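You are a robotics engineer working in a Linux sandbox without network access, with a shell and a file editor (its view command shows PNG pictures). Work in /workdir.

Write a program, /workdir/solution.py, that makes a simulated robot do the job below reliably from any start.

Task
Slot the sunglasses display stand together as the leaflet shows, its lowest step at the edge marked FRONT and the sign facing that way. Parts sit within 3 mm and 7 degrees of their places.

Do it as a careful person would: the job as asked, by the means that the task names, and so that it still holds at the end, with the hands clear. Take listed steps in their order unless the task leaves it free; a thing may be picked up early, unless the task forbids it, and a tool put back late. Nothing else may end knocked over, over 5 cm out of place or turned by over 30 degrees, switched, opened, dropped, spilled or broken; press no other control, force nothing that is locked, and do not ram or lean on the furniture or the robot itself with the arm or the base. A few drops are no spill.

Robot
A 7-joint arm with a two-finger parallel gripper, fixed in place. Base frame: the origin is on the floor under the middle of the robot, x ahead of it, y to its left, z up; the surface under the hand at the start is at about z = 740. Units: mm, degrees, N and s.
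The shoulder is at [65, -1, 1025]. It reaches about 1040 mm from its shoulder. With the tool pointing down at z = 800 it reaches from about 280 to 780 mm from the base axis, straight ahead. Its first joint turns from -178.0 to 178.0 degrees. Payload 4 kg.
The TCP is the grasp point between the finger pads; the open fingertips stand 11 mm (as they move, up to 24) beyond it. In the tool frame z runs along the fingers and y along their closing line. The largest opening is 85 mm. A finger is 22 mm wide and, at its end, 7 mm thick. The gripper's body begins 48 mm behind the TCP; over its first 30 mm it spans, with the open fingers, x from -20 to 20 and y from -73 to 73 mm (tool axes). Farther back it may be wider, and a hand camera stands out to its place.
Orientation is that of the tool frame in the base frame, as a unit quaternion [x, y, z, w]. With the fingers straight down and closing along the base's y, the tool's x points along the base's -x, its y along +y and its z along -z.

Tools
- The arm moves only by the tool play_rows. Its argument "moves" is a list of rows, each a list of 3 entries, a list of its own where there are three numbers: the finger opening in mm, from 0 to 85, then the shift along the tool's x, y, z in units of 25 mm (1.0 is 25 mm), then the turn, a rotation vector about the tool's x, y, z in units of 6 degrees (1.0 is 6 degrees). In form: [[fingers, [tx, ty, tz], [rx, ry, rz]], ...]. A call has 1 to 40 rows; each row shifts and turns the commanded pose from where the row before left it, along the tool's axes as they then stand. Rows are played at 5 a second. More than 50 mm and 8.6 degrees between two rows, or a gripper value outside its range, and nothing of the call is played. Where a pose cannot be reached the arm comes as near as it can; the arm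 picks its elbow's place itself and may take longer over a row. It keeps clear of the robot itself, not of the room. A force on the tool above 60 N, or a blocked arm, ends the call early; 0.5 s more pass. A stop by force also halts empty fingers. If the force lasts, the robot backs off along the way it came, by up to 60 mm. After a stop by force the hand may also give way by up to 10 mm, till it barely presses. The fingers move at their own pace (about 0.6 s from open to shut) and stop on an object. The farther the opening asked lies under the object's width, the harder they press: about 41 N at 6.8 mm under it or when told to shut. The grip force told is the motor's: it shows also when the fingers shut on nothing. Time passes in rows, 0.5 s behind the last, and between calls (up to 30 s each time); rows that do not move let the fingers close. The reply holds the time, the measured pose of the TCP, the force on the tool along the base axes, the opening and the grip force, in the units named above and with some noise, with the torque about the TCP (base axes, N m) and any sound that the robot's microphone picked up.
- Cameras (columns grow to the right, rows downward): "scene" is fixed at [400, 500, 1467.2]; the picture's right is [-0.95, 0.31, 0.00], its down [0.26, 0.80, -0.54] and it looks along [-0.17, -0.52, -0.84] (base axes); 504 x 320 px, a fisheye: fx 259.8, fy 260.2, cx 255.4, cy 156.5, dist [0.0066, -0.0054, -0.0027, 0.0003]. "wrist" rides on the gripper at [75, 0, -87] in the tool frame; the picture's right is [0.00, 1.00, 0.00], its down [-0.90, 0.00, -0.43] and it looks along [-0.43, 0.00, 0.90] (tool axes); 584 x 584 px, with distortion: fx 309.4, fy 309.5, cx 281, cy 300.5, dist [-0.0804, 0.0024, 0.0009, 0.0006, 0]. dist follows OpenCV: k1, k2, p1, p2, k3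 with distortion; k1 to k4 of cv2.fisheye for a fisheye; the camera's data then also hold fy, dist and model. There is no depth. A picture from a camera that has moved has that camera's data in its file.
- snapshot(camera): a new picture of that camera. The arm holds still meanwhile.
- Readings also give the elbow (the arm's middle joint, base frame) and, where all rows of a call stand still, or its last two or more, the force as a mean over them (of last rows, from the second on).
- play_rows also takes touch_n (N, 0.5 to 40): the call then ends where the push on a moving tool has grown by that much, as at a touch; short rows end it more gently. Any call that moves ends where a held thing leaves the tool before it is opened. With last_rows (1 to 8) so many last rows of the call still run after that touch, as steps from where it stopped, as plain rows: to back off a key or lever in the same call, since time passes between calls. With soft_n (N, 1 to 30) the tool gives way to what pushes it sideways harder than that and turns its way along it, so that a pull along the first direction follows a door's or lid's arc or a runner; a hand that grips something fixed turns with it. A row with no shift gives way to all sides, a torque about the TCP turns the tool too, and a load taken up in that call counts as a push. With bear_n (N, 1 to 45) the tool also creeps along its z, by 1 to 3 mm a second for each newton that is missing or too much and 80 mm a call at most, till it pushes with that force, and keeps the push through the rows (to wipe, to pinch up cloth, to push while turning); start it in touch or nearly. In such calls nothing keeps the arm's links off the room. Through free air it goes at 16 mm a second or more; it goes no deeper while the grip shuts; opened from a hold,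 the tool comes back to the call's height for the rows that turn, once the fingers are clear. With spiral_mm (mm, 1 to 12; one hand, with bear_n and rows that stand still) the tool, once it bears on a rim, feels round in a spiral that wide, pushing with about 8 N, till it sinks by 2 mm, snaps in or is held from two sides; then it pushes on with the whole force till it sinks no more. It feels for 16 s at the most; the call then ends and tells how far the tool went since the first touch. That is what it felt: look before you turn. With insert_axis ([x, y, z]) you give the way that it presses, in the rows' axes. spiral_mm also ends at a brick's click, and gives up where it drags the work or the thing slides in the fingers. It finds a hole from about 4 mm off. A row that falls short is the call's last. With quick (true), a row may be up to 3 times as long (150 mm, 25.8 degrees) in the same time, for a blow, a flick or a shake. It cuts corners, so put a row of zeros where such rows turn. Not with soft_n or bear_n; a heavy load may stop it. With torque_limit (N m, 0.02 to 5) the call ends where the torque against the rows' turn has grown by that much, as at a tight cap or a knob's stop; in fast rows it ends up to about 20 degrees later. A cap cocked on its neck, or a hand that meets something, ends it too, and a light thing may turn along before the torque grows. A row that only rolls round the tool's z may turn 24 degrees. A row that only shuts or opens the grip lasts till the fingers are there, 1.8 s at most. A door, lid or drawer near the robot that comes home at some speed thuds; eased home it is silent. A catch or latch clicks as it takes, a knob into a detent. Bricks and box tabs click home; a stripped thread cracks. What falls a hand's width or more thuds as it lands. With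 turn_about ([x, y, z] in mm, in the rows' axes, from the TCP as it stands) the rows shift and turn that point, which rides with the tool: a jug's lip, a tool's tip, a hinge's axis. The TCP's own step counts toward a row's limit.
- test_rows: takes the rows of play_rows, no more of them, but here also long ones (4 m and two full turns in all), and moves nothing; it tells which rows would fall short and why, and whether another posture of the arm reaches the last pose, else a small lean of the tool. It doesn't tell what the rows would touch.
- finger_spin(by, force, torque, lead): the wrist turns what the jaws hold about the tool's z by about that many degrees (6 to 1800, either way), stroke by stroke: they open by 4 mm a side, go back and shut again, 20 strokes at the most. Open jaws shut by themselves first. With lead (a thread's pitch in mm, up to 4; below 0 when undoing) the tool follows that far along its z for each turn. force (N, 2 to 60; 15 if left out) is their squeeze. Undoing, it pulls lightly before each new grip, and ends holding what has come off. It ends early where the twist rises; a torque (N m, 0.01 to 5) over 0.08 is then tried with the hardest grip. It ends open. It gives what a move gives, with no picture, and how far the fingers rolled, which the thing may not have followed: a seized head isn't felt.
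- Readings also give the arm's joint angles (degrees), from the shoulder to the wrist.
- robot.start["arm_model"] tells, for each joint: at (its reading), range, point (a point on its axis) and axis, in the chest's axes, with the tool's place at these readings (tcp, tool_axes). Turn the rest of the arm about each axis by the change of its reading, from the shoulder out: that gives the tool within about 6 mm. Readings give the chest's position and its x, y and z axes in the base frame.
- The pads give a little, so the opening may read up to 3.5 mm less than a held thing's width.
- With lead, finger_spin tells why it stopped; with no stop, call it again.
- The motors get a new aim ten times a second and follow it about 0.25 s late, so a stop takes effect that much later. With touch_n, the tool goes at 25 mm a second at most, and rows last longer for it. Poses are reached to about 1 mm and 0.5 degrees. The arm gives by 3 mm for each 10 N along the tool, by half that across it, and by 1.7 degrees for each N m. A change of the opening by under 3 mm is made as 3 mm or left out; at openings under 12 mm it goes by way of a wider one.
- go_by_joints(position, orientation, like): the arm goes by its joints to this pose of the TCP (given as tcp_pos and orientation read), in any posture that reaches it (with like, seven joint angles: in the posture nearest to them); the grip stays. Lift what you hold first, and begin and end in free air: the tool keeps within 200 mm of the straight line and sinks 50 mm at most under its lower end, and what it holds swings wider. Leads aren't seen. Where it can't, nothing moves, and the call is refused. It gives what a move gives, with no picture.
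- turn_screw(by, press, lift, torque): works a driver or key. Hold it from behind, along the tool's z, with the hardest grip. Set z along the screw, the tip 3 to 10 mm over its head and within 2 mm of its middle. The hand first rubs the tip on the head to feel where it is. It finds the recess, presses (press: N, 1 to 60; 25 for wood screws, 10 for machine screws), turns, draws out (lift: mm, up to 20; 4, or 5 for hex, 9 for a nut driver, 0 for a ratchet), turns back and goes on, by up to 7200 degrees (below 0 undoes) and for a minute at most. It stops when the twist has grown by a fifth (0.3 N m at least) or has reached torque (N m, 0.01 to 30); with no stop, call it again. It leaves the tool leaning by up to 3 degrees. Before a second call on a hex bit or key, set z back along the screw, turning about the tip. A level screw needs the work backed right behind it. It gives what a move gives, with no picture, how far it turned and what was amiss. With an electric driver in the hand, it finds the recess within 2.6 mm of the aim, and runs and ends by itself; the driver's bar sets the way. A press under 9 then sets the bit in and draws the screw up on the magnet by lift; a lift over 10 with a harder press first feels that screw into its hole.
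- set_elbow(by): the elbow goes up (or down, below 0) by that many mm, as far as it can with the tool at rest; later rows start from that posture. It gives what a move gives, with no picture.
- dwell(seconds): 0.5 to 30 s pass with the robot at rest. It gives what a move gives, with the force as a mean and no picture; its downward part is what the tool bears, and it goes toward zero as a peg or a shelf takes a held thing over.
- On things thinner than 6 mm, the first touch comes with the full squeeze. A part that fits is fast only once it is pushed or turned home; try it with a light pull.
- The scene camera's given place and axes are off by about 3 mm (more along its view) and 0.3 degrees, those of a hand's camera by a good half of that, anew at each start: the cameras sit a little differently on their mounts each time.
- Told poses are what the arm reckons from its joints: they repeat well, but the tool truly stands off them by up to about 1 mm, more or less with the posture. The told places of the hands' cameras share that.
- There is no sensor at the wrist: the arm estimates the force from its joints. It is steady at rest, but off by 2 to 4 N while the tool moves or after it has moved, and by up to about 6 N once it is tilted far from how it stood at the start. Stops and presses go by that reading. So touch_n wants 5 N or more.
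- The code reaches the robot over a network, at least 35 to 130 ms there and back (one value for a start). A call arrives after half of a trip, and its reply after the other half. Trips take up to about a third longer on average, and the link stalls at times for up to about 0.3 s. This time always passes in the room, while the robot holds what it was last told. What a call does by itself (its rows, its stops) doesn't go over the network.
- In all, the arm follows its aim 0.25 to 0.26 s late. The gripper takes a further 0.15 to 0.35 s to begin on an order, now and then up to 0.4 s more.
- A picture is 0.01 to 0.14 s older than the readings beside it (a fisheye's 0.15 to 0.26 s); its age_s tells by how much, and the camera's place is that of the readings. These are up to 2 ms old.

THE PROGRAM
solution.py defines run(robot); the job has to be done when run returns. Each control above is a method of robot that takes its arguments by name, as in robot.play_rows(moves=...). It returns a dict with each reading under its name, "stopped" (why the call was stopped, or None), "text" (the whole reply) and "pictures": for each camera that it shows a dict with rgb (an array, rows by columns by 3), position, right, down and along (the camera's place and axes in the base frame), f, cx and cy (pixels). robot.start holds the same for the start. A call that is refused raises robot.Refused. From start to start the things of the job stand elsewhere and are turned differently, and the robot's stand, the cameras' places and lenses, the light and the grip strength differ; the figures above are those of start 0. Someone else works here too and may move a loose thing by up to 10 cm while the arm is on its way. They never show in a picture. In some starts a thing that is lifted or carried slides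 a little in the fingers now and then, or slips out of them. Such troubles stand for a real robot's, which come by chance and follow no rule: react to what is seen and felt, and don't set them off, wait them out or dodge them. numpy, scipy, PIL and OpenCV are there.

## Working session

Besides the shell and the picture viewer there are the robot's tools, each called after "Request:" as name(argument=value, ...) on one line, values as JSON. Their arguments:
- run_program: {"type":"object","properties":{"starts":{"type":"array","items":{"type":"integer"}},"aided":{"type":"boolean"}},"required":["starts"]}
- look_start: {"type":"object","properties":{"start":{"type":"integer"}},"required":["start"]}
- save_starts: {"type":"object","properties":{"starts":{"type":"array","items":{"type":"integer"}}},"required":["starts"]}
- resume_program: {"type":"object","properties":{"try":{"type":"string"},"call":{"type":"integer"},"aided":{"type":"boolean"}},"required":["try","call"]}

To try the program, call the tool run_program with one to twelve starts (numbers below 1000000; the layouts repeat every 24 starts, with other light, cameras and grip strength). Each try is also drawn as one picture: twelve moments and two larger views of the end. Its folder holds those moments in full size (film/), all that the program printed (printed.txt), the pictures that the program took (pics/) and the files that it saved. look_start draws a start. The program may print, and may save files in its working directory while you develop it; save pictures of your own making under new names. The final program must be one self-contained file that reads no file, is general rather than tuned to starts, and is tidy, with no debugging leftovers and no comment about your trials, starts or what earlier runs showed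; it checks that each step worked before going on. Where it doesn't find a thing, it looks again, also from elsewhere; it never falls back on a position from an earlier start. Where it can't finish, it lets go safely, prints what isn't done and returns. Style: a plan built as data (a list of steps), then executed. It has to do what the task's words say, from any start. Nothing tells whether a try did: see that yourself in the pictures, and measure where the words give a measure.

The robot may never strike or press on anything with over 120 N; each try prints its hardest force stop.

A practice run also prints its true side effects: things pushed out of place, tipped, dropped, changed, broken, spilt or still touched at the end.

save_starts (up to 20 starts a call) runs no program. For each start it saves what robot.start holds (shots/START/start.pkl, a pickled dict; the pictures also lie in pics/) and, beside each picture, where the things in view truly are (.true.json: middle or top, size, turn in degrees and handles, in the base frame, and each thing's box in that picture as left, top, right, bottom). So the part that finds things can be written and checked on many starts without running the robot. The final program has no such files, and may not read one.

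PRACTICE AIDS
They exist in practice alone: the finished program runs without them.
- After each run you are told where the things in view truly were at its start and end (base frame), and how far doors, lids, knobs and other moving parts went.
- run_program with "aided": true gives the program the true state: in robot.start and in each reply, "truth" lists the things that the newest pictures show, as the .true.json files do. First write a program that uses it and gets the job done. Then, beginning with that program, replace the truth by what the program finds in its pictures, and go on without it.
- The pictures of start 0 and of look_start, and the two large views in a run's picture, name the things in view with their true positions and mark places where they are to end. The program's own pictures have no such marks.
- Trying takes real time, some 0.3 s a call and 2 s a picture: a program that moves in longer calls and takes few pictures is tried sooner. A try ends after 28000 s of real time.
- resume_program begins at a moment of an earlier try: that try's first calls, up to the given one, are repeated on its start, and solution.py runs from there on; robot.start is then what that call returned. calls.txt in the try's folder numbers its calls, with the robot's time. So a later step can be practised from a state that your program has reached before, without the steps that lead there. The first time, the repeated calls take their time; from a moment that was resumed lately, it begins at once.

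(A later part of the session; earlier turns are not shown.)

```bash
cd /workdir; cat src/50_scene.py src/55_moves.py
```

```text
# ---------------------------------------------------------------- the scene and ways through it

WAY_ROOM = 15.0
TIGHT_ROOM = 1.0
FOREARM_RADIUS = 52.0
TABLE = Shape([], [box((-1500, 1500), (-1500, 1500), (-300, 0))])
WALL = Shape([], [box((0, 300), (-1500, 1500), (-300, 1500))])
COLUMN = Shape([], [box((-75, 75), (-75, 75), (-300, 90))])
TOPS = {BASE: BASE_TOP, RAIL_BOARD: BOARD_TOP, SIDE_BOARD: BOARD_TOP}


class Thing:
    """Something in the scene. A part has a kind; in the hand it has a grasp and a hold, which is
    its pose in the tool's frame; in the stand it has the step that put it there."""

    def __init__(self, shape, place, kind=None):
        self.shape, self.place, self.kind = shape, place, kind
        self.grasp = self.hold = self.step = None
        self.measured, self.setbacks = False, 0

    @property
    def middle(self):
        return apply(self.place, self.shape.middle)

    @property
    def upright(self):
        return self.place[2, 2] > 0.99

    @property
    def on_end(self):
        return self.shape is not REST and abs(self.place[2, 0]) > 0.95


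class Scene:
    """What is known of the things around the arm."""

    def __init__(self, model):
        self.model = model
        self.fixtures = {"table": Thing(TABLE, flat(0, 0, TABLE_Z)),
                         "column": Thing(COLUMN, pose(model.shoulder))}
        self.loose, self.built, self.load = [], {}, None
        self.table_frame = self.table_extent = None
        self.random = np.random.default_rng(0)

    @property
    def base(self):
        return self.fixtures["base"]

    @property
    def stand(self):
        return [self.base] + list(self.built.values())

    @property
    def held(self):
        """The part in the hand and its hold, or nothing."""
        return (self.load, self.load.hold) if self.load else ()

    @property
    def things(self):
        return [*self.fixtures.values(), *self.loose, *self.built.values()]

    def others(self, *without):
        return [(thing.shape, thing.place) for thing in self.things if thing not in without]

    def missing(self, kind):
        """How many parts of a kind the plan needs beyond those that are known."""
        known = sum(thing.kind is kind for thing in self.things)
        return sum(step.kind is kind for step in PLAN) - known

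    def holders(self):
        """Each holder on the boards that are known, with its board."""
        boards = (("side board", SIGN_HOLDERS + SIDE_HOLDERS), ("rail board", RAIL_HOLDERS))
        return [(self.fixtures[name], holder) for name, holders in boards
                if name in self.fixtures for holder in holders]

    def inset(self, points):
        """How far points lie inside the table's edges."""
        local = apply(inverse(self.table_frame), points)[..., :2]
        return np.minimum(local - self.table_extent[0], self.table_extent[1] - local).min(-1)

    def levels(self, point):
        """The heights on which a thing at about this point may rest."""
        levels = [TABLE_Z]
        for thing in [thing for thing in self.fixtures.values() if thing.shape in TOPS]:
            beyond = (np.abs(apply(inverse(thing.place), point)) - thing.shape.high)[:2].max()
            if beyond < -25:
                return [TABLE_Z + TOPS[thing.shape]]
            levels += [TABLE_Z + TOPS[thing.shape]] * int(beyond < 15)
        return levels

    def is_home(self, step, place):
        """Whether a part at this place sits where the step wants it."""
        middle = pose(step.kind.shape.middle)
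        gaps = [gap(place @ middle, self.base.place @ step.place @ turn @ middle)
                for turn in step.kind.turns]
        return any(distance < 3 and angle < 6 for distance, angle in gaps)

    def hand_room(self, tool, opening, limit, part=None, hold=None):
        """The room around the hand, and around the part if it is held."""
        others = self.others(part)
        limit = clearance(hand_hull(round(opening)), tool, others, limit, TIGHT_ROOM / 2)
        if hold is not None and limit > 0:
            limit = clearance(part.shape, tool @ hold, others, limit, TIGHT_ROOM / 2)
        return limit

    def room(self, tool, opening, limit, part=None, hold=None):
        """The room around hand, held part and forearm; -1 out of reach."""
        joints = self.model.joints(tool)
        if self.model.ease(joints) < 0:
            return -1.0
        limit = self.hand_room(tool, opening, limit, part, hold)
        forearm = self.model.forearm(tool, joints)
        for shape, place in self.others(part):
            if shape is not COLUMN and limit > 0:
                local = apply(inverse(place), forearm)
                limit = shape.nearness(local, limit + FOREARM_RADIUS) - FOREARM_RADIUS
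        return limit

    def waypoints(self, ends):
        points = []
        for end in ends:
            inward = -heading(self.model.bearing(self.model.wrist(end)))
            upright = hand_pose(end[:3, 3], yaw_of(np.cross(Z, end[:3, 1])))
            points += [end @ pose(-back * Z) for back in (50, 120)]
            for tool in [end, upright] if gap(end, upright)[1] > 10 else [end]:
                points += [shifted(tool, rise * Z + pull * inward) for rise, pull in
                           itertools.product((0, 45, 100, 170, 250), (-80, 0, 90, 190)) if rise or pull]
        for bearing in np.linspace(*[self.model.bearing(end[:3, 3]) for end in ends], 3):
            middle = self.model.shoulder + 400 * heading(bearing) + 50 * Z
            points += [hand_pose(middle, bearing + turn) for turn in (-70, 0, 70)]
        return points

    def bow(self, ends, height):
        """Waypoints on the way by the joints from one end to the other, raised by about so many degrees."""
        first, last = self.model.joints(np.array(ends))
        shares = np.linspace(0, 1, 16)[1:-1, None]
        rises = 2 * np.sqrt(shares * (1 - shares)) * height * np.array((0, -1, 0, -0.8, 0, 0.8, 0))
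        return [self.model.tool(joints) for joints in first + shares * (last - first) + rises]

    def scattered(self, ends):
        """Waypoints at random above and around the ends."""
        steps = self.random.normal(0, 1, (60, 2, 3)) * self.random.random((60, 1, 1))
        return [shifted(end, 110 * np.r_[shift[:2], abs(shift[2])]) @ pose(turn=25 * turn)
                for end in ends for shift, turn in steps]

    def path(self, start, goal, opening):
        """A clear path for the hand and what it holds, or None."""
        ends = [start, goal]
        usual, bows = self.waypoints(ends), [self.bow(ends, height) for height in (14, 22, 32)]
        for waypoints in (usual, *bows, usual + bows[1] + self.scattered(ends)):
            if path := self.shortest(ends + waypoints, opening):
                return path
        return None

    def shortest(self, nodes, opening):
        """The shortest clear path from the first node to the second, or None.

        A held part is kept over the table if it can be. Only legs that would be used are checked.
        """
        load = self.held
        ends = [(end[:3, 3], self.room(end, opening, WAY_ROOM, *load)) for end in nodes[:2]]

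        def clear(tool):
            needs = [max(room - 1.5, 0.1) + max(np.linalg.norm(tool[:3, 3] - point) / 5 - 7, 0)
                     for point, room in ends]
            need = min(WAY_ROOM, *needs)
            return self.room(tool, opening, need + 0.5, *load) >= need

        @functools.cache
        def node_clear(k):
            return k < 2 or clear(nodes[k])

        @functools.cache
        def leg_clear(i, j):
            count = int(way_length(nodes[i], nodes[j]) / 16) + 2
            tools = np.array([between(nodes[i], nodes[j], k / count) for k in range(count + 1)])
            joints = self.model.joints(tools)
            if self.model.ease(joints[1:-1]).min() < 0 or np.abs(np.diff(joints, axis=0)).max() > 22:
                return False
            return all(clear(tools[k]) for k in sorted(range(1, count), key=lambda k: -(k & -k)))

        tolls = [30 + (4 * max(110 - self.inset(apply(node @ load[1], load[0].shape.middle)), 0)
                       if load else 0) for node in nodes]
        lengths = way_length(np.array(nodes), np.array(nodes)[:, None]) + np.add.outer(tolls, tolls)
        for _ in range(1500):
            _, toward = dijkstra(lengths, indices=1, return_predecessors=True)
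            if toward[0] < 0:
                break
            order = [0]
            while order[-1] != 1:
                order.append(toward[order[-1]])
            legs = zip(order, order[1:])
            if blocked := [k for k in order if not node_clear(k)]:
                lengths[blocked] = lengths[:, blocked] = 0
            elif leg := next((leg for leg in legs if not leg_clear(*sorted(leg))), None):
                lengths[leg] = lengths[leg[::-1]] = 0
            else:
                return [nodes[k] for k in order[1:]]
        return None

    def viewpoints(self, target, distance, aside, start, opening):
        """Hand poses from which the camera sees the target past the fingers, the nearest first."""
        ahead = apply(MOUNT, distance * unit((aside, -0.3, 1)))
        bearing, sway = self.model.bearing(target) + self.random.uniform(-12, 12), self.random.uniform(-5, 5)
        tools = [(hand_pose(target, bearing + turn, lean + sway) @ pose(-ahead), abs(turn) + 4 * abs(lean - 15))
                 for turn in range(-120, 121, 30) for lean in (15, 0, 30, 45)]
        for tool, _ in sorted(tools, key=lambda item: 2 * item[1] + way_length(start, item[0])):
            joints = self.model.joints(tool)
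            if self.model.ease(joints) > 4 and joints[1] > 4 and self.room(tool, opening, 21) > 20:
                yield tool
# ---------------------------------------------------------------- choosing grasps and spots

APPROACH = 60.0
LIFT = 32.0
HOVER = 10.0
LEANS = (-46.0, 72.0)
Transfer = collections.namedtuple("Transfer", "grasp lift spot")


class Spot:
    """A place for a part, tied to the things that will carry it, and how deep the part enters.

    On a rough spot the part is only let down, to lie as it may.
    """

    def __init__(self, ties, entry=0.0, cost=0.0, step=None):
        self.ties, self.entry, self.cost, self.step = ties, entry, cost, step
        self.rough = False

    @property
    def place(self):
        first, *more = [thing.place @ tie for thing, tie in self.ties]
        return between(first, more[0], 0.5) if more else first

    @property
    def rise(self):
        return max(self.entry + HOVER, 22.0) * Z


def leans_of(tools):
    """The hand's lean toward the camera's side, and its lean along the fingers' closing line."""
    x, y, z = np.moveaxis(tools[..., 2, :3], -1, 0)
    return np.degrees(np.arctan2(x, -z)), np.degrees(np.arcsin(np.clip(y, -1, 1)))


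class Planner:
    """Finds how to bring a part into the stand: at once, or by way of spots where it is regrasped."""

    def __init__(self, scene):
        self.scene = scene
        self.random = np.random.default_rng(0)
        self.shunned = []

    # ---- spots

    def stand_spots(self, step):
        scene = self.scene
        ties = [(part, inverse(part.step.place) @ step.place)
                for part in map(scene.built.get, step.onto)] or [(scene.base, step.place)]
        return [Spot([(thing, tie @ turn) for thing, tie in ties], step.kind.entry, step=step)
                for turn in step.kind.turns]

    def blockers(self, step):
        """The loose parts that are in the way where the step's part goes in."""
        spot = self.stand_spots(step)[0]
        way = [(step.kind.shape, shifted(spot.place, share * spot.rise)) for share in (0, 0.5, 1)]
        return [part for part in self.scene.loose if clearance(part.shape, part.place, way, 4) < 3]

    def table_spots(self, part, stances):
        """Free spots on the table for a part in the given stances, each with its cost."""
        scene, shape = self.scene, part.shape
        table = scene.fixtures["table"]
        others = scene.others(part, table)

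        def cost(point):
            reach = np.linalg.norm((point - scene.model.shoulder)[:2])
            return (abs(reach - 470) + 0.3 * np.linalg.norm(point - part.middle)
                    + 2 * max(90 - scene.inset(point), 0)) / 40

        grid = list(itertools.product(np.arange(-520, 500, 40), np.arange(-180, 200, 30), [0]))
        points = [point for point in sorted(apply(scene.table_frame, grid), key=cost)
                  if scene.inset(point) > 38 and clearance(REST, pose(point), others, 29) > 28]
        spots, used = [], []
        for point in points:
            if len(used) < 10 and all(np.linalg.norm(point - other) > 45 for other in used):
                places = [(flat(*point, yaw_of(scene.table_frame[:, 0]) + yaw) @ turned, extra)
                          for yaw in range(0, 360, 30) for turned, extra in stances]
                free = [Spot([(table, inverse(table.place) @ place)], cost=cost(point) + extra)
                        for place, extra in places if shape is REST
                        or scene.inset(apply(place, shape.corners)).min() > 20
                        and clearance(shape, place, others, 7, 5) > 6]
                spots += free
                used += [point] * bool(free)
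        return spots

    def rough_spots(self, part, place):
        """Spots just over the table for a part in the attitude of the given place."""
        spots = self.table_spots(part, [(shifted(stance(part.shape, turn_of(place)), 12 * Z), 0)])
        for spot in spots:
            spot.rough = True
        return spots

    def holder_spots(self, part, on_end):
        """Spots in free holders, for a plate upright or on one of its ends."""
        spots, loose = [], [(other.shape, other.place) for other in self.scene.loose if other is not part]
        ends = [stance(part.shape, way * 90 * Y) for way in (-1, 1)]
        for board, holder in self.scene.holders():
            if holder in SIDE_HOLDERS or part.shape is not SIDE:
                poses = itertools.product((-holder.x, holder.x), ends) if on_end else [(0, pose())]
                spots += [Spot([(board, flat(x, holder.y, BOARD_TOP, yaw) @ turned)], holder.height)
                          for x, turned in poses for yaw in (0, 180)]
        return [spot for spot in spots if clearance(part.shape, spot.place, loose, 9) > 8]

    def ranks(self, part, step):
        """What gives the spots for a part, from those in the stand to those farthest from that."""
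        shape = part.shape
        if shape is REST:
            standing = [(stance(REST, tilt * axis), abs(tilt) / 2)
                        for tilt in (-14, -7, 7, 14) for axis in (X, Y)] + [(pose(), 0)]
            lying = [(turned @ turn, 0) for turned in REST_STANCES[1:] for turn in part.kind.turns]
            ranks = [lambda: self.table_spots(part, standing)]
        else:
            lying = [(stance(shape, way * 90 * X), 0) for way in (-1, 1)]
            ranks = [functools.partial(self.holder_spots, part, on_end)
                     for on_end in ((False,) if shape is SIDE else (False, True))]
        ranks = [lambda: self.stand_spots(step), *ranks, lambda: self.table_spots(part, lying)]
        return [functools.cache(rank) for rank in ranks]

    # ---- grasps

    def way_out(self, part, place):
        """The shift that lifts a part off its place: straight up, unless something is in that way."""
        others = self.scene.others(part)

        def worth(shift):
            length = np.linalg.norm(shift)
            return min(clearance(part.shape, shifted(place, shift * way / length), others, -1.5)
                       for way in np.geomspace(3, length, 8)) - length / 100

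        return max([LIFT * Z] + [LIFT * Z + aside * heading(yaw) for aside in (22, 110)
                                 for yaw in range(0, 360, 30)], key=worth)

    def strains(self, tools, lift, spare):
        """How awkward it is to grip or let go at each tool pose; infinite where it can't be done."""
        model, (lean, tilt) = self.scene.model, leans_of(tools)
        strains = np.full(lean.shape, np.inf)
        able = (lean > LEANS[0] + spare) & (lean < LEANS[1] - spare) & (np.abs(tilt) < 50 - spare)
        tools = tools[able]
        raised = tools.copy()
        raised[:, :3, 3] += lift
        joints = np.array([model.joints(t) for t in (tools, raised, tools @ pose(-APPROACH * Z))])
        ease = model.ease(joints).min(0)
        lowest = (tools[:, 2, :3] @ np.vstack(HAND_BULK).T).min(1) + tools[:, 2, 3]
        strain = ((lean[able] - 3) ** 2 / 200 + tilt[able] ** 2 / 60 + np.maximum(15 - ease, 0) / 2
                  + np.maximum(45 - joints[..., 5].min(0), 0) / 3)
        for tool in self.shunned:
            strain += 8 * np.exp(-(way_length(tools, tool) / 70) ** 2)
        strains[able] = np.where((ease > 4 + spare) & (lowest > TABLE_Z + 4), strain, np.inf)
        return strains

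    def station_room(self, part, place, grasp, lift):
        """The room for the open hand to come to a part at a place, and to lift it from there."""
        scene, tool = self.scene, place @ grasp.hand
        if scene.room(tool, grasp.opening, 2, part) < TIGHT_ROOM:
            return 0.0
        room = 7.0
        for back in (8, 22, 40, APPROACH):
            room = scene.room(tool @ pose(-back * Z), grasp.opening, room, part)
        room = scene.room(shifted(tool, lift / 2), grasp.width, room, part)
        return scene.room(shifted(tool, lift), grasp.width, room, part, inverse(grasp.hand))

    def best_pair(self, part, grasps, costs, room_here, spots, useful, spare=0):
        """The grasp and the spot that go together best, or None."""
        if not (spots and grasps):
            return None
        places = np.array([spot.place for spot in spots])
        tools = places[:, None] @ np.array([grasp.hand for grasp in grasps])
        costs = (self.strains(tools, spots[0].rise, spare) + costs
                 + [[spot.cost + self.random.random()] for spot in spots])
        if spots[0].step:
            # The camera sees most of the stand from the side of its middle.
            costs += tools[..., :3, 0] @ self.scene.base.place[:3, 0] * spots[0].step.place[0, 3] / 15
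        best, least, checks, futile = None, np.inf, collections.Counter(), set()
        for k, g in zip(*np.unravel_index(np.argsort(costs, axis=None), costs.shape)):
            if costs[k, g] >= least or checks.total() > (60 if best else 500) or len(futile) > 30:
                break
            if k in futile or checks[g] > 30 or room_here(grasps[g]) < TIGHT_ROOM:
                continue
            checks[g] += 1
            room = min(room_here(grasps[g]), self.station_room(part, places[k], grasps[g], spots[k].rise))
            if room > TIGHT_ROOM and costs[k, g] + 3 * (7 - room) < least:
                if useful(spots[k]):
                    best, least = (grasps[g], spots[k]), costs[k, g] + 3 * (7 - room)
                else:
                    futile.add(k)
        return best

    def rough_grasps(self, part):
        """The part's grasps with the hand set upright, which only serve to move it somewhere else."""
        tools = part.place @ part.kind.hands
        lean, tilt = leans_of(tools)
        for k in np.flatnonzero((np.abs(lean) < 8) & (np.abs(tilt) < 50)):
            grasp = part.kind.grasps[k]
            reach = pose(fingertip(grasp.width) * Z)
            for sink, aside in itertools.product((0, 4), (0, -4, 4)):
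                tip = (tools[k] @ reach)[:3, 3] - sink * Z
                tool = hand_pose(tip, yaw_of(np.cross(Z, tools[k, :3, 1]))) @ pose(aside * Y) @ inverse(reach)
                yield grasp._replace(hand=inverse(part.place) @ tool, grazes=True,
                                     cost=grasp.cost - sink + abs(aside))

    def search(self, part, place, lift, grasps, ranks, spare=0):
        """A move from a place to the first rank of spots from which the part can go on; or None."""
        strains = self.strains(place @ np.reshape([grasp.hand for grasp in grasps], (-1, 4, 4)), lift, spare)
        able = np.flatnonzero(strains < np.inf)
        grasps, rooms = [grasps[k] for k in able], {}
        costs = strains[able] + [grasp.cost for grasp in grasps] + self.random.random(len(able)) / 2

        def room_here(grasp):
            if id(grasp) not in rooms:
                rooms[id(grasp)] = self.station_room(part, place, grasp, lift)
            return rooms[id(grasp)]

        for k, rank in enumerate(ranks):
            useful = functools.cache(
                lambda spot: not k or self.search(part, spot.place, LIFT * Z, part.kind.grasps, ranks[:k], 3))
            if pair := self.best_pair(part, grasps, costs, room_here, rank(), useful, spare):
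                return Transfer(pair[0], lift, pair[1])
        return None

    def transfer(self, part, step):
        """The next move for a part, or None."""
        place, lift, grasps = part.place, self.way_out(part, part.place), part.kind.grasps
        ranks = self.ranks(part, step) if part.kind is step.kind else []
        return (self.search(part, place, lift, grasps, ranks)
                or self.search(part, place, lift, grasps + list(self.rough_grasps(part)),
                               [lambda: self.rough_spots(part, place)]))

    def refuge(self, part, tool, roughly):
        """A spot outside the stand for the part as it is held, or None."""
        grasp = part.grasp._replace(hand=inverse(part.hold))
        upright = hand_pose(tool[:3, 3], 0)
        ranks = [] if roughly else self.ranks(part, None)[1:]
        for rank in ranks + [functools.partial(self.rough_spots, part, hand @ part.hold) for hand in (tool, upright)]:
            if pair := self.best_pair(part, [grasp], 0, lambda _: 7, rank(), lambda _: True):
                return pair[1]
        return None
```

```bash
cd /workdir; cat src/70_job.py
```

```text
# ---------------------------------------------------------------- building

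MOVES_PER_STEP = 24
TROUBLES_PER_STEP = 14
# Where a part is tried, one after the other: along its length and across it.
STAND_NUDGES = ((0, 0), (0, 0), (0.9, 0.6), (-0.9, -0.6), (0.9, -0.6), (-0.9, 0.6))
HOLDER_NUDGES = [(0, across) for across in (0, 0.9, -0.9, 1.8, -1.8, 2.7, -2.7)]


class Builder:
    """Carries out the steps of a plan."""

    def __init__(self, robot):
        self.arm = Arm(robot)
        self.scene = Scene(self.arm.model)
        self.planner = Planner(self.scene)
        self.eyes = Surveyor(self.arm, self.scene)
        self.failures = (Trouble, robot.Refused)

    def undone(self, plan):
        return [step for step in plan if step.name not in self.scene.built]

    def carry_out(self, plan):
        """Works on the first step that is not done, until a look at the whole stand finds none."""
        moves, troubles, surveyed = collections.Counter(), collections.Counter(), False
        while self.undone(plan) or not surveyed:
            step = (self.undone(plan) or plan[-1:])[0]
            if moves[step.name] == MOVES_PER_STEP or troubles[step.name] == TROUBLES_PER_STEP:
                return
            try:
                if surveyed:
                    moves[step.name] += 1
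                    self.advance(step)
                    surveyed = bool(self.undone(plan))
                else:
                    self.free_hand()
                    self.eyes.survey()
                    surveyed = True
            except self.failures as trouble:
                print(f"{step.name}: {trouble}")
                troubles[step.name] += 1
                surveyed = False

    def advance(self, step):
        """Moves the step's part once: into the stand, or to where it can be grasped better."""
        scene = self.scene
        if scene.missing(step.kind) > 0:
            raise Trouble(f"a {step.kind.name} is not in sight")
        parts = sorted((part for part in scene.loose if part.kind is step.kind),
                       key=lambda part: (part.upright, np.linalg.norm(part.middle - scene.base.middle)))
        for part in self.planner.blockers(step) or parts:
            self.study(part)
            if part.kind is step.kind and scene.is_home(step, part.place):
                return self.accept(part, step)
            if transfer := self.planner.transfer(part, step):
                return self.carry(part, *transfer)
        raise Trouble(f"there is no way to take the {step.kind.name}")

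    def carry(self, part, grasp, lift, spot):
        """Takes a part to a spot; hand poses that lead to trouble are shunned from then on."""
        tools = [part.place @ grasp.hand]
        try:
            if self.take(part, grasp, lift, spot.rough):
                tools.append(spot.place @ grasp.hand)
                self.put(part, spot)
        except self.failures:
            self.planner.shunned += tools
            raise
        if spot.rough:
            self.planner.shunned += tools

    def study(self, part):
        """Looks closely at a part and at its neighbours, as far as they are only roughly known."""
        for other in [other for other in self.scene.loose if not other.measured]:
            if other is part or clearance(other.shape, other.place, [(part.shape, part.place)], 40) < 35:
                self.eyes.inspect(other)

    def accept(self, part, step):
        """Counts a part to the stand once a picture shows it in its place."""
        self.scene.loose.remove(part)
        part.step, self.scene.built[step.name] = step, part
        if not self.eyes.confirm(part, [self.arm.look()]):
            del self.scene.built[step.name]
            self.scene.loose.append(part)
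            raise Trouble(f"the {part.kind.name} does not sit in its place")
        self.planner.shunned.clear()

    # ---- taking a part

    def take(self, part, grasp, lift, roughly):
        """Grips and lifts the part, unless the last look shows that the grasp has to be replanned."""
        arm, scene, planned = self.arm, self.scene, part.place
        arm.grip(grasp.opening)
        self.eyes.travel(planned @ grasp.hand @ pose(-APPROACH * Z))
        view = arm.look()
        in_holder = part.upright and part.shape is not REST
        doubt = (3, 2.5, 0.1, 1, 0.1, 1) if in_holder else (0.8, 0.8, 0.15, 0.2, 0.2, 0.8)
        match = self.eyes.measure([part], [view], doubt, least=0.55)
        part.measured = match.good and match.score > 0.8
        self.eyes.watch_rests(view)
        if (part not in scene.loose or not part.measured or gap(planned, part.place)[0] > 8
                or self.planner.station_room(part, part.place, grasp, lift) < 0.5):
            return False
        tool = part.place @ grasp.hand
        arm.move(tool @ pose(-46 * Z))
        arm.feel(tool, 4.5)
        if gap(arm.tool, tool)[0] > 2.5:
            raise Trouble(f"the fingers met something on the way to the {part.kind.name}")
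        if grasp.grazes:
            self.graze(grasp)
        arm.grip(0)
        scene.loose.remove(part)
        part.grasp, part.hold, scene.load = grasp, inverse(arm.tool) @ part.place, part
        if roughly:
            part.grasp = grasp._replace(width=max(round(arm.opening), 2 * HALF))
        else:
            part.hold[1, 3] -= (part.hold @ grasp.hand)[1, 3]
        self.expect_load()
        self.lift(part, lift)
        self.expect_load()
        return True

    def lift(self, part, shift):
        """Lifts a gripped part; a plate on end is eased out, so that it does not jam in its holder."""
        arm, start = self.arm, self.arm.aim
        if part.on_end:
            arm.play([start @ pose(aside * Y) for aside in (2, 2, -2, -2, 1.2, -1.2, 0)])
        for share in (0.25, 0.5, 0.75, 1) if part.on_end else (1,):
            if arm.feel(shifted(start, share * shift), 6, 12):
                arm.glide(start, 4)
                self.release(part)
                raise Trouble(f"the {part.kind.name} is caught on something")

    def graze(self, grasp):
        """Feels for the ground, and sets the fingers so that they close just above it."""
        arm, growth = self.arm, fingertip(grasp.width) - fingertip(grasp.opening)
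        arm.feel(shifted(arm.aim @ pose(growth * Z), -5 * Z), 1.5)
        arm.settle(shifted(arm.tool @ pose(-growth * Z), 0.7 * Z))

    def expect_load(self):
        part = self.scene.load
        if not self.arm.holds(part.grasp.width):
            raise Trouble(f"the {part.kind.name} is not in the fingers")

    def release(self, part):
        self.arm.grip(part.grasp.opening)
        self.arm.rest(1.0)
        part.place, part.measured, self.scene.load = self.arm.tool @ part.hold, False, None
        self.scene.loose.append(part)
        self.arm.move(self.arm.aim @ pose(-APPROACH * Z), 12)

    # ---- putting a part in or down

    def measure_hold(self, part, view):
        """Finds how the part sits in the fingers, between which it may have slid or turned."""
        hiders, pivot, outcomes = self.eyes.hiders(view, part), view.tool @ pose(10 * Z), []
        for slide, turn, start in ((0.15, 0.6, 0), (1.2, 2, 0), (5, 6, 0), (5, 6, 15), (5, 6, -15)):
            place = pivot @ pose(turn=start * Y) @ inverse(pivot) @ view.tool @ part.hold
            move, match = fit([(view, part.shape, place, hiders)], (slide, 0.25, slide, 0.5, turn, 0.4), pivot)
            score = match.share + 0.3 * match.worst - 0.04 * min(len(outcomes), 3)
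            outcomes.append((score, inverse(view.tool) @ move @ place))
            if score > 1.12 or len(outcomes) == 3 and max(score for score, _ in outcomes) > 0.9:
                break
        score, hold = max(outcomes, key=lambda outcome: outcome[0])
        if score < 0.6:
            raise Trouble(f"the {part.kind.name} does not show in the fingers")
        part.hold = hold

    def measure_spot(self, spot, view):
        """Corrects the places of the things that make up a spot, as this view shows them."""
        carriers = [thing for thing, _ in spot.ties]
        if spot.step:
            if not self.eyes.measure(self.scene.stand, [view], (1.5, 1.5, 0, 0, 0, 0.5), least=0.5).good:
                raise Trouble("the stand is not where it was")
        elif spot.entry:
            match = self.eyes.measure(carriers, [view], (0.7, 0.7, 0, 0, 0, 0.15), least=0.5)
            if match.points > 40 and not match.good:
                raise Trouble("the holder is not where it was")
        for part in [thing for thing in carriers if thing.step]:
            self.eyes.measure([part], [view], (0.4, 0.4, 0, 0, 0, 0), search=False)

    def aim_at(self, part, spot):
        """Holds the part just over its spot, as the camera shows both."""
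        for _ in range(4):
            self.eyes.travel(shifted(spot.place, spot.rise) @ inverse(part.hold))
            self.expect_load()
            view = self.arm.look()
            self.measure_hold(part, view)
            self.measure_spot(spot, view)
            distance, angle = gap(view.tool @ part.hold, shifted(spot.place, spot.rise))
            if distance < 3.5 and angle < 2:
                return
        raise Trouble(f"the {part.kind.name} does not come to rest over its place")

    def lower(self, home, spot):
        """Feels the held part down, with a light push wherever it stops; tells whether it went in.

        The height is judged loosely, since a picture tells least how deep the part sits in the fingers.
        """
        arm, lowest = self.arm, home[2, 3] - 12
        for _ in range(5):
            if not arm.feel(shifted(arm.aim, (lowest - arm.aim[2, 3]) * Z)):
                return False
            stop = arm.tool[2, 3]
            arm.glide(shifted(arm.aim, -4 * Z), 1.5)
            sunk = stop - arm.tool[2, 3]
            arm.glide(shifted(arm.aim, (arm.tool[2, 3] - 0.7 - arm.aim[2, 3]) * Z), 3)
            if sunk < 1.2 or arm.tool[2, 3] < lowest:
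                break
        return lowest < arm.tool[2, 3] < home[2, 3] + min(spot.entry / 2 or 6, 6)

    def let_down(self, part):
        """Lets go of the part on whatever is below it, once that bears it."""
        arm = self.arm
        if not arm.feel(shifted(arm.aim, (TABLE_Z - arm.aim[2, 3]) * Z), 4):
            arm.stuck = True
            raise Trouble(f"the {part.kind.name} cannot be set down here")
        arm.glide(shifted(arm.aim, Z), 3)
        self.release(part)

    def put(self, part, spot):
        arm = self.arm
        if spot.rough:
            self.eyes.travel(shifted(spot.place, spot.rise) @ inverse(part.hold))
            return self.let_down(part)
        for nudge in STAND_NUDGES if spot.step else HOLDER_NUDGES:
            self.aim_at(part, spot)
            home = spot.place @ pose((*nudge, 0)) @ inverse(part.hold)
            arm.move(shifted(home, (spot.entry + 4) * Z), 6)
            arm.settle(shifted(home, (spot.entry + 4) * Z))
            if self.lower(home, spot):
                self.release(part)
                part.place = spot.place
                if spot.step:
                    self.accept(part, spot.step)
                return
            self.expect_load()
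            arm.move(shifted(arm.aim, (home[2, 3] - arm.aim[2, 3]) * Z + spot.rise), 5)
        raise Trouble(f"the {part.kind.name} does not go into its place")

    # ---- getting out of trouble

    def free_hand(self):
        """Puts away whatever the hand holds, and gets it clear of the things around it."""
        arm, scene = self.arm, self.scene
        if scene.load and not arm.holds(scene.load.grasp.width):
            arm.grip(min(max(arm.opening + 10, scene.load.grasp.opening), 85))
            scene.load = None
        if part := scene.load:
            spot = self.planner.refuge(part, arm.tool, part.setbacks > 0)
            part.setbacks += 1
            if spot is None or part.setbacks > 3:
                if arm.stuck:
                    self.eyes.unwind()
                self.let_down(part)
            else:
                self.put(part, spot)
        elif scene.table_frame is not None and scene.room(arm.aim, arm.opening, WAY_ROOM) < WAY_ROOM:
            arm.glide(arm.aim @ pose(-40 * Z), 8, touch_n=2 * TOUCH)
        arm.grip(LOOKING_OPENING)

    def withdraw(self):
        """Puts away or sets down anything still held, and takes the hand up."""
        arm, scene = self.arm, self.scene
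        for _ in range(6):
            with contextlib.suppress(*self.failures):
                self.free_hand()
                if arm.tool[2, 3] < TABLE_Z + 250:
                    self.eyes.look_at(scene.base.middle, 440)
                return
        arm.grip(scene.load.grasp.opening if scene.load else arm.order)


def run(robot):
    builder = Builder(robot)
    builder.carry_out(PLAN)
    builder.withdraw()
    undone = [step.name for step in builder.undone(PLAN)]
    print("Not done: " + ", ".join(undone) if undone else "The stand is built.")
```

```bash
cd /workdir; cat src/60_survey.py
```

```text
# ---------------------------------------------------------------- looking about

LOOKING_OPENING = 30
REST_AREA = 700.0
# The least and the most that the table may reach from the base: left and front, right and back.
EXTENT_BOUNDS = (((-600, -240), (560, 200)), ((-400, -150), (600, 600)))
FAINT_PLATE, ROUGH_PLATE, EXACT_PLATE = 0.3, 0.9, 1.3
# Where to look, from the base: first in any case, and then while something is missing.
SURVEY = (((-330, -20), (0, 20), (310, -30)),
          ((420, 130), (120, 60), (-120, 60), (-440, 130)),
          ((-300, -90), (0, 100), (300, -90)))


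Outcome = collections.namedtuple("Outcome", "score place")


def ranked(outcomes):
    return sorted(outcomes, key=lambda outcome: -outcome.score)


def leanings(shape, place):
    """A plate's place and, if it stands, those where it leans to either side in its slot."""
    if abs(place[2, 1]) > 0.3:
        return [place]
    foot = pose((*apply(place, shape.middle)[:2], apply(place, shape.corners)[:, 2].min()))
    return [foot @ pose(turn=lean * np.cross(Z, place[:3, 1])) @ inverse(foot) @ place
            for lean in (0, 3.5, -3.5, 7, -7)]


def fit(sights, doubt, pivot, search=True):
    """Moves things together onto their edges; sights lists (view, shape, place, other things).

    Gives the move, which is a shift and a turn about the pivot's axes, and the match. A search
    farther afield has to match clearly better than the edges that lie nearest.
    """
    def move(values):
        return pivot @ pose(values[:3], values[3:]) @ inverse(pivot)

    def model(values):
        moved = move(values)
        return [inverse(view.camera) @ moved @ place for view, _, place, _ in sights]

    shapes = [(view, shape, others) for view, shape, _, others in sights]
    match = align(shapes, model, doubt, False)
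    if search and match.score < 1.42:
        farther = align(shapes, model, doubt)
        match = farther if farther.score > match.score + 0.02 else match
    return move(match.values), match


class Surveyor:
    """Takes pictures from where they tell most, and keeps the scene up to date with them."""

    def __init__(self, arm, scene):
        self.arm, self.scene = arm, scene
        self.palette = None
        self.calibrated, self.former = False, None
        self.random = np.random.default_rng(0)

    def travel(self, goal):
        arm = self.arm
        for _ in range(4):
            if arm.cramped(goal):
                self.unwind()
            elif not (path := self.scene.path(arm.aim, goal, arm.opening)):
                if arm.aim[2, 3] > TABLE_Z + 330 or arm.feel(shifted(arm.aim, 70 * Z), 5, 2 * TOUCH):
                    break
            elif arm.follow(path):
                return
        raise Trouble("there is no clear way for the hand")

    def unwind(self):
        """Brings the arm back into its usual posture: by its joints, as soon as that way is clear."""
        arm, scene, model = self.arm, self.scene, self.arm.model
        bearing = model.bearing(scene.base.middle) + 10
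        station = hand_pose(model.shoulder + 400 * heading(bearing) + 120 * Z, bearing)
        for _ in range(6):
            for goal in [shifted(arm.aim, rise * Z) for rise in (60, 140) if arm.aim[2, 3] < station[2, 3] - rise
                         ] + [station]:
                strides = int(np.abs(model.joints(goal) - arm.joints).max() / 30) + 1
                way = np.linspace(arm.joints, model.joints(goal), 4 * strides + 1)
                if (model.ease(way[-1]) > 4
                        and all(scene.hand_room(model.tool(joints), arm.opening, 15, *scene.held) > 14
                                for joints in way[1:])
                        and all(arm.swing(model.tool(joints), joints) for joints in way[4::4])):
                    return
            toward = station[:3, 3] - arm.aim[:3, 3]
            toward = toward[2] * Z if toward[2] > 30 else toward
            arm.glide(shifted(arm.aim, toward * 90 / max(np.linalg.norm(toward), 90)), 20, touch_n=2 * TOUCH)
        arm.swing(station)

    def look_at(self, target, distance, suits=lambda eye: True):
        """A view of the target from a place that suits, or None if there is no such place."""
        for aside in (0.3, -0.3, 0, 0.6, -0.6) if distance < 300 else (0, 0.4, -0.4):
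            for tool in self.scene.viewpoints(target, distance, aside, self.arm.aim, self.arm.opening):
                if suits((tool @ MOUNT)[:3, 3]):
                    self.travel(tool)
                    return self.arm.look()
        return None

    def looks(self, thing, distance, count, favoured=lambda direction: True):
        """Up to so many views of a thing, each from a clearly different direction than the others."""
        def suits(eye, likeness, picky):
            direction = unit(eye - thing.middle)
            return (favoured(direction) or not picky) and all(direction @ other < likeness for other in taken)

        taken = []
        for _ in range(count):
            for likeness, picky in ((0.88, True), (0.88, False), (0.97, False)):
                if view := self.look_at(thing.middle, distance, lambda eye: suits(eye, likeness, picky)):
                    taken.append(unit(view.eye - thing.middle))
                    yield view
                    break

    def hiders(self, view, thing=None):
        """What may stand between the camera and a thing."""
        load = self.scene.load
        hiders = [(shape, place, 0.8) for shape, place in self.scene.others(thing) if len(shape.points)]
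        hiders.append((hand_shape(round(view.opening)), view.tool, 2.0))
        return hiders + ([(load.shape, view.tool @ load.hold, 2.0)] if load and load is not thing else [])

    def measure(self, things, views, doubt, search=True, least=0.6):
        """Corrects the places of things that move together, if their edges are found.

        The doubt is along and about level axes, with x along the first thing's length.
        """
        sights = [(view, thing.shape, thing.place, self.hiders(view, thing))
                  for view in views for thing in things]
        pivot = flat(*things[0].middle, yaw_of(things[0].place[:, 0]))
        move, match = fit(sights, doubt, pivot, search)
        match.good = match.points > 12 and match.share > least
        for thing in things if match.good else ():
            thing.place = move @ thing.place
        return match

    # ---- the table and what stands on it

    def find_table(self):
        """Looks around from above until the base shows."""
        arm, shoulder = self.arm, self.arm.model.shoulder
        arm.order = LOOKING_OPENING
        arm.move(shifted(arm.aim, max(shoulder[2] + 55 - arm.aim[2, 3], 0) * Z))
        start = arm.model.bearing(arm.aim[:3, 3])
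        for turn in (0, 35, -35, 70, -70):
            arm.swing(hand_pose(shoulder + 380 * heading(start + turn) + 65 * Z, start + turn, 15))
            view = arm.look()
            self.palette = Palette(view)
            if self.find_base([view]):
                self.scene.table_frame = self.scene.base.place
                self.find_wall([view])
                return
        raise Trouble("the base is not in sight")

    def find_base(self, views):
        """Places the base and what is built on it; which end is FRONT is read later."""
        scene = self.scene
        places = find_patches(self.palette, views, "brown", TABLE_Z + BASE_TOP, ((-105, 105), (-88, 88)),
                              ((-125, 125), (-108, 108)), range(0, 180, 3))
        known = "base" in scene.fixtures
        if known and self.measure(scene.stand, views, (4, 4, 0, 0, 0, 1), least=0.65).good:
            return True
        for place in places:
            behind = scene.base.place[:3, 1] if known else place[:3, 3] - scene.model.shoulder
            place = place if place[:3, 1] @ behind > 0 else place @ HALF_TURN
            move = place @ inverse(scene.fixtures.setdefault("base", Thing(BASE, place)).place)
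            for thing in scene.stand:
                thing.place = move @ thing.place
            self.measure(scene.stand, views, (5, 5, 0, 0, 0, 1.5))
        return bool(places)

    def find_wall(self, views):
        """The table stands against a wall at its right, so the arm keeps to this side of it."""
        scene = self.scene
        extent = table_extent(self.palette, views, scene.table_frame)
        if scene.table_extent is not None:
            extent = np.array([np.minimum(extent[0], scene.table_extent[0]),
                               np.maximum(extent[1], scene.table_extent[1])])
        scene.table_extent = extent.clip(*EXTENT_BOUNDS)
        scene.fixtures["wall"] = Thing(WALL, scene.table_frame @ pose(X * (scene.table_extent[1, 0] - 10)))

    def find_fixtures(self, views):
        def on_table(points):
            return scene.inset(points) > 0

        scene = self.scene
        yaw = round(yaw_of(scene.table_frame[:, 0]))
        for place in find_patches(self.palette, views, "white", TABLE_Z, ((-210, 210), (0, 24)),
                                  ((-226, 226), (-24, 24)), range(yaw - 30, yaw + 31, 2), area=on_table):
            scene.fixtures["leaflet"] = Thing(LEAFLET, place)
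            self.measure([scene.fixtures["leaflet"]], views, (15, 4, 0, 0, 0, 1.5), least=0.5)
        for place in find_patches(self.palette, views, "wood", TABLE_Z + BOARD_TOP, ((-125, 125),) * 2,
                                  ((-145, 145),) * 2, range(yaw - 45, yaw + 45, 3), 2, on_table):
            left = apply(inverse(scene.table_frame), place[:3, 3])[0] < 0
            name, shape = ("side board", SIDE_BOARD) if left else ("rail board", RAIL_BOARD)
            scene.fixtures[name] = Thing(shape, place)
            self.measure([scene.fixtures[name]], views, (5, 5, 0, 0, 0, 1.5), least=0.4)

    def survey(self):
        """Looks over the table and finds all the things on it anew."""
        scene, views = self.scene, []
        self.former = scene.loose if scene.loose or scene.built else self.former
        if scene.table_frame is None:
            self.find_table()
        for spots in SURVEY:
            earlier = list(views)
            for spot in spots:
                target = apply(scene.table_frame, (*spot, 0))
                if view := self.look_at(target, 440, lambda eye: all(
                        np.linalg.norm(eye - other.eye) > 130 for other in earlier)):
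                    views.append(view)
                    self.find_wall([view])
            self.find_things(views)
            if not self.calibrated:
                self.calibrate()
                for view in views:
                    view.camera = view.told @ self.arm.correction
                self.find_things(views)
            for name, part in list(scene.built.items()):
                if not self.confirm(part, views):
                    del scene.built[name]
            for kind in PLATE_KINDS:
                for _ in range(scene.missing(kind)):
                    self.find_strays(kind, views)
            if not any(scene.missing(step.kind) > 0 for step in PLAN):
                return

    def find_things(self, views):
        self.scene.loose = []
        if not self.find_base(views):
            raise Trouble("the base is not in sight")
        self.find_fixtures(views)
        for board, holder in self.scene.holders():
            kind = next(kind for kind in PLATE_KINDS if holder in kind.holders)
            if self.scene.missing(kind) > 0:
                self.spot_in_holder(kind, board.place @ flat(0, holder.y, BOARD_TOP), views)
        for kind in REST_KINDS:
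            if self.scene.missing(kind) > 0:
                self.spot_rest(kind, views)

    def find_strays(self, kind, views):
        """Adds plates that are neither in their holders nor in the stand, if a close look bears them out."""
        scene, tried = self.scene, []
        guesses = [part.place for part in self.former or () if part.kind is kind]
        for score, place in self.plate_places(Thing(kind.shape, None, kind), views, guesses):
            part = Thing(kind.shape, place, kind)
            if (score > FAINT_PLATE and scene.missing(kind) > 0 and len(tried) < 3
                    and part.middle[2] < TABLE_Z + 200 and scene.inset(part.middle) > 0
                    and all(np.linalg.norm(part.middle - point) > 90 for point in tried)):
                tried.append(part.middle)
                scene.loose.append(part)
                if not self.inspect_plate(part):
                    scene.loose.remove(part)

    def calibrate(self):
        """Finds how the camera sits on the hand, and FRONT, from three views of the base."""
        base, views = self.scene.base, []
        bearing = self.arm.model.bearing(base.middle)
        for yaw in bearing + np.array([-85, 0, 85]):
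            self.travel(hand_pose(base.middle + 125 * Z - 40 * heading(yaw), yaw))
            views.append(self.arm.look())

        def moved(values):
            return base.place @ pose(values[:3], values[3] * Z)

        def model(values):
            return [inverse(view.told @ pose(values[4:7], values[7:])) @ moved(values) for view in views]

        match = align([(view, BASE, self.hiders(view, base)) for view in views], model,
                      (3, 3, 0.2, 1, 2, 2, 2, 0.2, 0.2, 0.2))
        if match.share < 0.75:
            raise Trouble("the base is not where it was")
        base.place, self.arm.correction = moved(match.values), pose(match.values[4:7], match.values[7:])
        label = np.array([(x, y, BASE_TOP) for x in range(-34, 35, 2) for y in range(-84, -60, 2)])
        base.place = max((base.place, base.place @ HALF_TURN), key=lambda place: sum(
            self.palette.share(view, apply(place, label), "white") for view in views))
        self.calibrated = True

    # ---- the loose parts

    def spot_in_holder(self, kind, place, views):
        """Adds a plate if the views show it standing at about this place; faintly will do if it is expected."""
        expected = self.former is None or any(gap(part.place, place)[0] < 12 for part in self.former)
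        turns = (pose(), HALF_TURN) if kind is SIDE_KIND else (pose(),)
        parts = [Thing(kind.shape, place @ turn, kind) for turn in turns]
        matches = [self.measure([part], views, (5, 2, 0, 1, 0, 1), least=0.42 if expected else 0.6)
                   for part in parts]
        match, part = max(zip(matches, parts), key=lambda pair: pair[0].share)
        if match.good:
            part.measured = match.share > 0.6 and match.score > 1.0 and kind is not SIGN_KIND
            self.scene.loose.append(part)

    def worth(self, view, part):
        """How much each pixel speaks for or against a plate there; nothing where it could hide."""
        own = cv2.morphologyEx(self.palette.mask(view, *part.kind.colours), cv2.MORPH_OPEN, np.ones((2, 2)))
        own = cv2.dilate(own, cv2.getStructuringElement(cv2.MORPH_CROSS, (3, 3)))
        ground = self.palette.mask(view, "table", "wood", "brown")
        columns, rows = np.meshgrid(*[np.arange(1.5, size, 4) for size in own.shape[::-1]])
        points = view.on_level(np.c_[columns.ravel(), rows.ravel()], TABLE_Z)
        hiders = [(shape, place, margin + 2.5) for shape, place, margin in self.hiders(view, part)
                  if shape not in TOPS]
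        clear = (self.scene.inset(points) > 4) & view.unhidden(points, hiders)
        base = self.scene.base.place
        on_top = view.on_level(view.project(points), TABLE_Z + BASE_TOP)
        clear &= view.unhidden(points, [(BASE, base, 2.0)]) | (
            np.abs(apply(inverse(base), on_top)[:, :2]) < BASE.high[:2] - 4).all(1)
        clear = cv2.resize(clear.reshape(rows.shape).astype(np.float32), own.shape[::-1])
        return cv2.GaussianBlur((own - (1 - own) * (0.3 + 0.7 * ground)) * clear, (0, 0), 1.2)

    def plate_places(self, plate, views, guesses):
        """Places where a plate would rest on something and suit colours and edges, the best first.

        Each comes with its score: up to 1.5 for the edges and 0.5 for the colour.
        """
        def rated(place):
            plate.place = place
            match = self.measure([plate], views, (2.5, 2.5, 2.5, 3, 1.5, 1.5), least=0)
            face = apply(plate.place, plate.shape.face)
            colour = np.hstack([view.sample(worth, view.project(face)[None], 0)
                                for view, worth in zip(views, worths)])
            room = clearance(plate.shape, plate.place, self.scene.others(plate), 7)
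            score = (min(match.points / 100, 1) * match.score + 0.5 * colour.sum() / (np.abs(colour).sum() + 30)
                     - 0.08 * max(room - 2, 0) - 0.15 * max(-room - 1.5, 0))
            return Outcome(score, plate.place)

        worths = [self.worth(view, plate) for view in views]
        search = PlateSearch(views, worths, plate.shape, self.scene.levels, self.random)
        guesses = [place for guess in guesses for place in leanings(plate.shape, guess)]
        before, middle = plate.place, pose(plate.shape.middle)
        outcomes = ranked(map(rated, guesses + search.places(True, 6) + search.places(False, 6)))
        outcomes += [rated(place @ middle @ pose(turn=180 * X) @ inverse(middle)) for _, place in outcomes[:1]]
        plate.place = before
        return ranked(outcomes)

    def settle_plate(self, plate, views, margin):
        """Places a plate exactly, if the views allow it and tell its top from its foot by the margin."""
        (score, place), *more = self.plate_places(plate, views, [plate.place])
        if score > ROUGH_PLATE:
            plate.place = place
        plate.measured = score > EXACT_PLATE and all(
            other.score < score - margin for other in more if other.place[:3, 2] @ place[:3, 2] < 0)
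        if not plate.measured:
            return False
        self.lay_flat(plate, views)
        if plate.shape is SIGN:
            face = self.printed_face(plate, views)
            plate.place, plate.measured = plate.place @ (HALF_TURN if face > 0 else pose()), face != 0
        return plate.measured

    def lay_flat(self, plate, views):
        """Takes a plate to lie flat on the level under it if that suits the views about as well."""
        def rated(place):
            plate.place = place
            return self.measure([plate], views, (1, 1, 0, 0, 0, 0.7), False).score, plate.place

        up, middle = plate.place[:3, 1] * np.sign(plate.place[2, 1]), plate.middle
        for level in self.scene.levels(middle):
            if abs(middle[2] - level - HALF) < 2.5 and up[2] > 0.985:
                flatten = pose((*middle[:2], level + HALF), np.degrees(np.cross(up, Z))) @ pose(-middle)
                (score, place), (flat_score, flat_place) = map(rated, (plate.place, flatten @ plate.place))
                plate.place = flat_place if flat_score > score - 0.1 else place

    def printed_face(self, sign, views):
        """-1 or 1 for the face, along y, that bears the sign's print; 0 if no view tells."""
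        x, z = np.meshgrid(np.arange(-54, 54), np.arange(14, 60))
        inks = {}
        for view in views:
            facing = unit(view.eye - sign.middle) @ sign.place[:3, 1]
            points = apply(sign.place, np.dstack([x, np.full(x.shape, np.sign(facing) * HALF), z]))
            seen = view.unhidden(points.reshape(-1, 3), self.hiders(view, sign)).reshape(x.shape)
            if abs(facing) > 0.4 and seen.mean() > 0.75:
                shade = cv2.GaussianBlur(view.sample(view.rgb, view.project(points)).mean(-1), (0, 0), 0.7)
                ink = np.percentile((1 - shade / cv2.morphologyEx(shade, cv2.MORPH_CLOSE, np.ones((9, 9))))[seen], 88)
                inks[np.sign(facing)] = max(ink, inks.get(np.sign(facing), 0))
        face = max(inks, key=inks.get, default=0)
        return face if inks.get(face, 0) > 0.08 else -face

    def blob(self, view, colour, near=None):
        """A rest's patch in a view, on the table and not among the prints on leaflet or sign."""
        prints = [(shape, place, 2.0) for shape, place in self.scene.others() if shape in (LEAFLET, SIGN)]

        def allowed(point):
            close = near is None or np.linalg.norm(point - near) < 60
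            return close and self.scene.inset(point) > -20 and view.unhidden(point[None], prints)[0]

        return find_blob(self.palette, view, colour, REST_AREA, allowed)

    def spot_rest(self, kind, views):
        """Adds a rest to the scene, roughly, if the views show it."""
        blobs = [blob for view in views if (blob := self.blob(view, kind.colours[0]))]
        if blobs:
            point = max(blobs, key=lambda blob: blob.area).point
            blobs = [blob for blob in blobs if np.linalg.norm(blob.point - point) < 50]
            _, place = silhouette_places(blobs, REST, REST_STANCES, self.scene.levels(point))[0]
            self.scene.loose.append(Thing(REST, place, kind))

    def inspect(self, part):
        """Finds just how a loose part stands or lies, from close views in different directions."""
        if not (self.inspect_rest if part.shape is REST else self.inspect_plate)(part):
            self.scene.loose.remove(part)
            raise Trouble(f"the {part.kind.name} is not where it was")

    def inspect_plate(self, plate):
        def faces(direction):
            return len(views) % 2 or abs(direction @ plate.place[:3, 1]) > 0.45

        views = []
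        for view in self.looks(plate, 280, 4, faces):
            views.append(view)
            if len(views) > 1 and self.settle_plate(plate, views, 0.04 * (4 - len(views))):
                return True
        return False

    def inspect_rest(self, rest):
        views, blobs = [], []
        for view in self.looks(rest, 190, 5):
            if blob := self.blob(view, rest.kind.colours[0]):
                if np.linalg.norm(blob.point - rest.middle) > 35:
                    views, blobs, rest.place = [], [], shifted(rest.place, blob.point - rest.middle)
                blobs.append(blob)
            views.append(view)
            if blobs and len(views) + len(blobs) > 3 and self.settle_rest(rest, views, blobs):
                return True
        return False

    def settle_rest(self, rest, views, blobs):
        """Gives a rest the place that suits its outline and its edges; it may lean on something."""
        guess, outcomes = rest.place, []
        places = silhouette_places(blobs, REST, REST_STANCES, self.scene.levels(blobs[-1].point))
        for (_, place), loose in itertools.product(places[:6], (False, True)):
            rest.place = place
            doubt = (1.5, 1.5, 2, 5, 5, 4) if loose else (1.2, 1.2, 0.2, 0.2, 0.2, 4)
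            share = self.measure([rest], views, doubt, least=0).share
            outline = np.mean([blob.score(apply(rest.place, REST.corners)) for blob in blobs])
            outcomes.append((share + 0.5 * outline - 0.08 * loose, rest.place))
        score, place = max(outcomes, key=lambda outcome: outcome[0])
        rest.measured = score > 0.93
        rest.place = place if rest.measured else guess
        return rest.measured

    def watch_rests(self, view):
        """Notes any loose rest that the view shows away from where it was."""
        for rest in [part for part in self.scene.loose if part.shape is REST]:
            blob = self.blob(view, rest.kind.colours[0])
            if blob and np.linalg.norm(np.cross(rest.middle - view.eye, view.rays(blob.centre)[0])) > 20:
                self.scene.loose.remove(rest)
                self.spot_rest(rest.kind, [view])

    # ---- the parts in the stand

    def shows_home(self, part, views):
        """Whether the views show a part of the stand in its place, and the sign facing FRONT."""
        self.measure(self.scene.stand, views, (1, 1, 0, 0, 0, 0.4))
        placed = part.place
        match = self.measure([part], views, (1.2, 1.2, 1, 1.5, 0.7, 0.8))
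        home = match.good and match.worst > 0.45 and self.scene.is_home(part.step, part.place)
        home = home and (part.shape is not SIGN or self.printed_face(part, views) < 0)
        part.place = placed
        return home

    def confirm(self, part, views):
        """Whether a part of the stand is in its place; it gets closer looks if the views do not show it."""
        closer = self.looks(part, 260, 2, lambda direction: direction @ self.scene.base.place[:3, 1] < -0.45)
        return self.shows_home(part, views) or any(self.shows_home(part, [view]) for view in closer)
```

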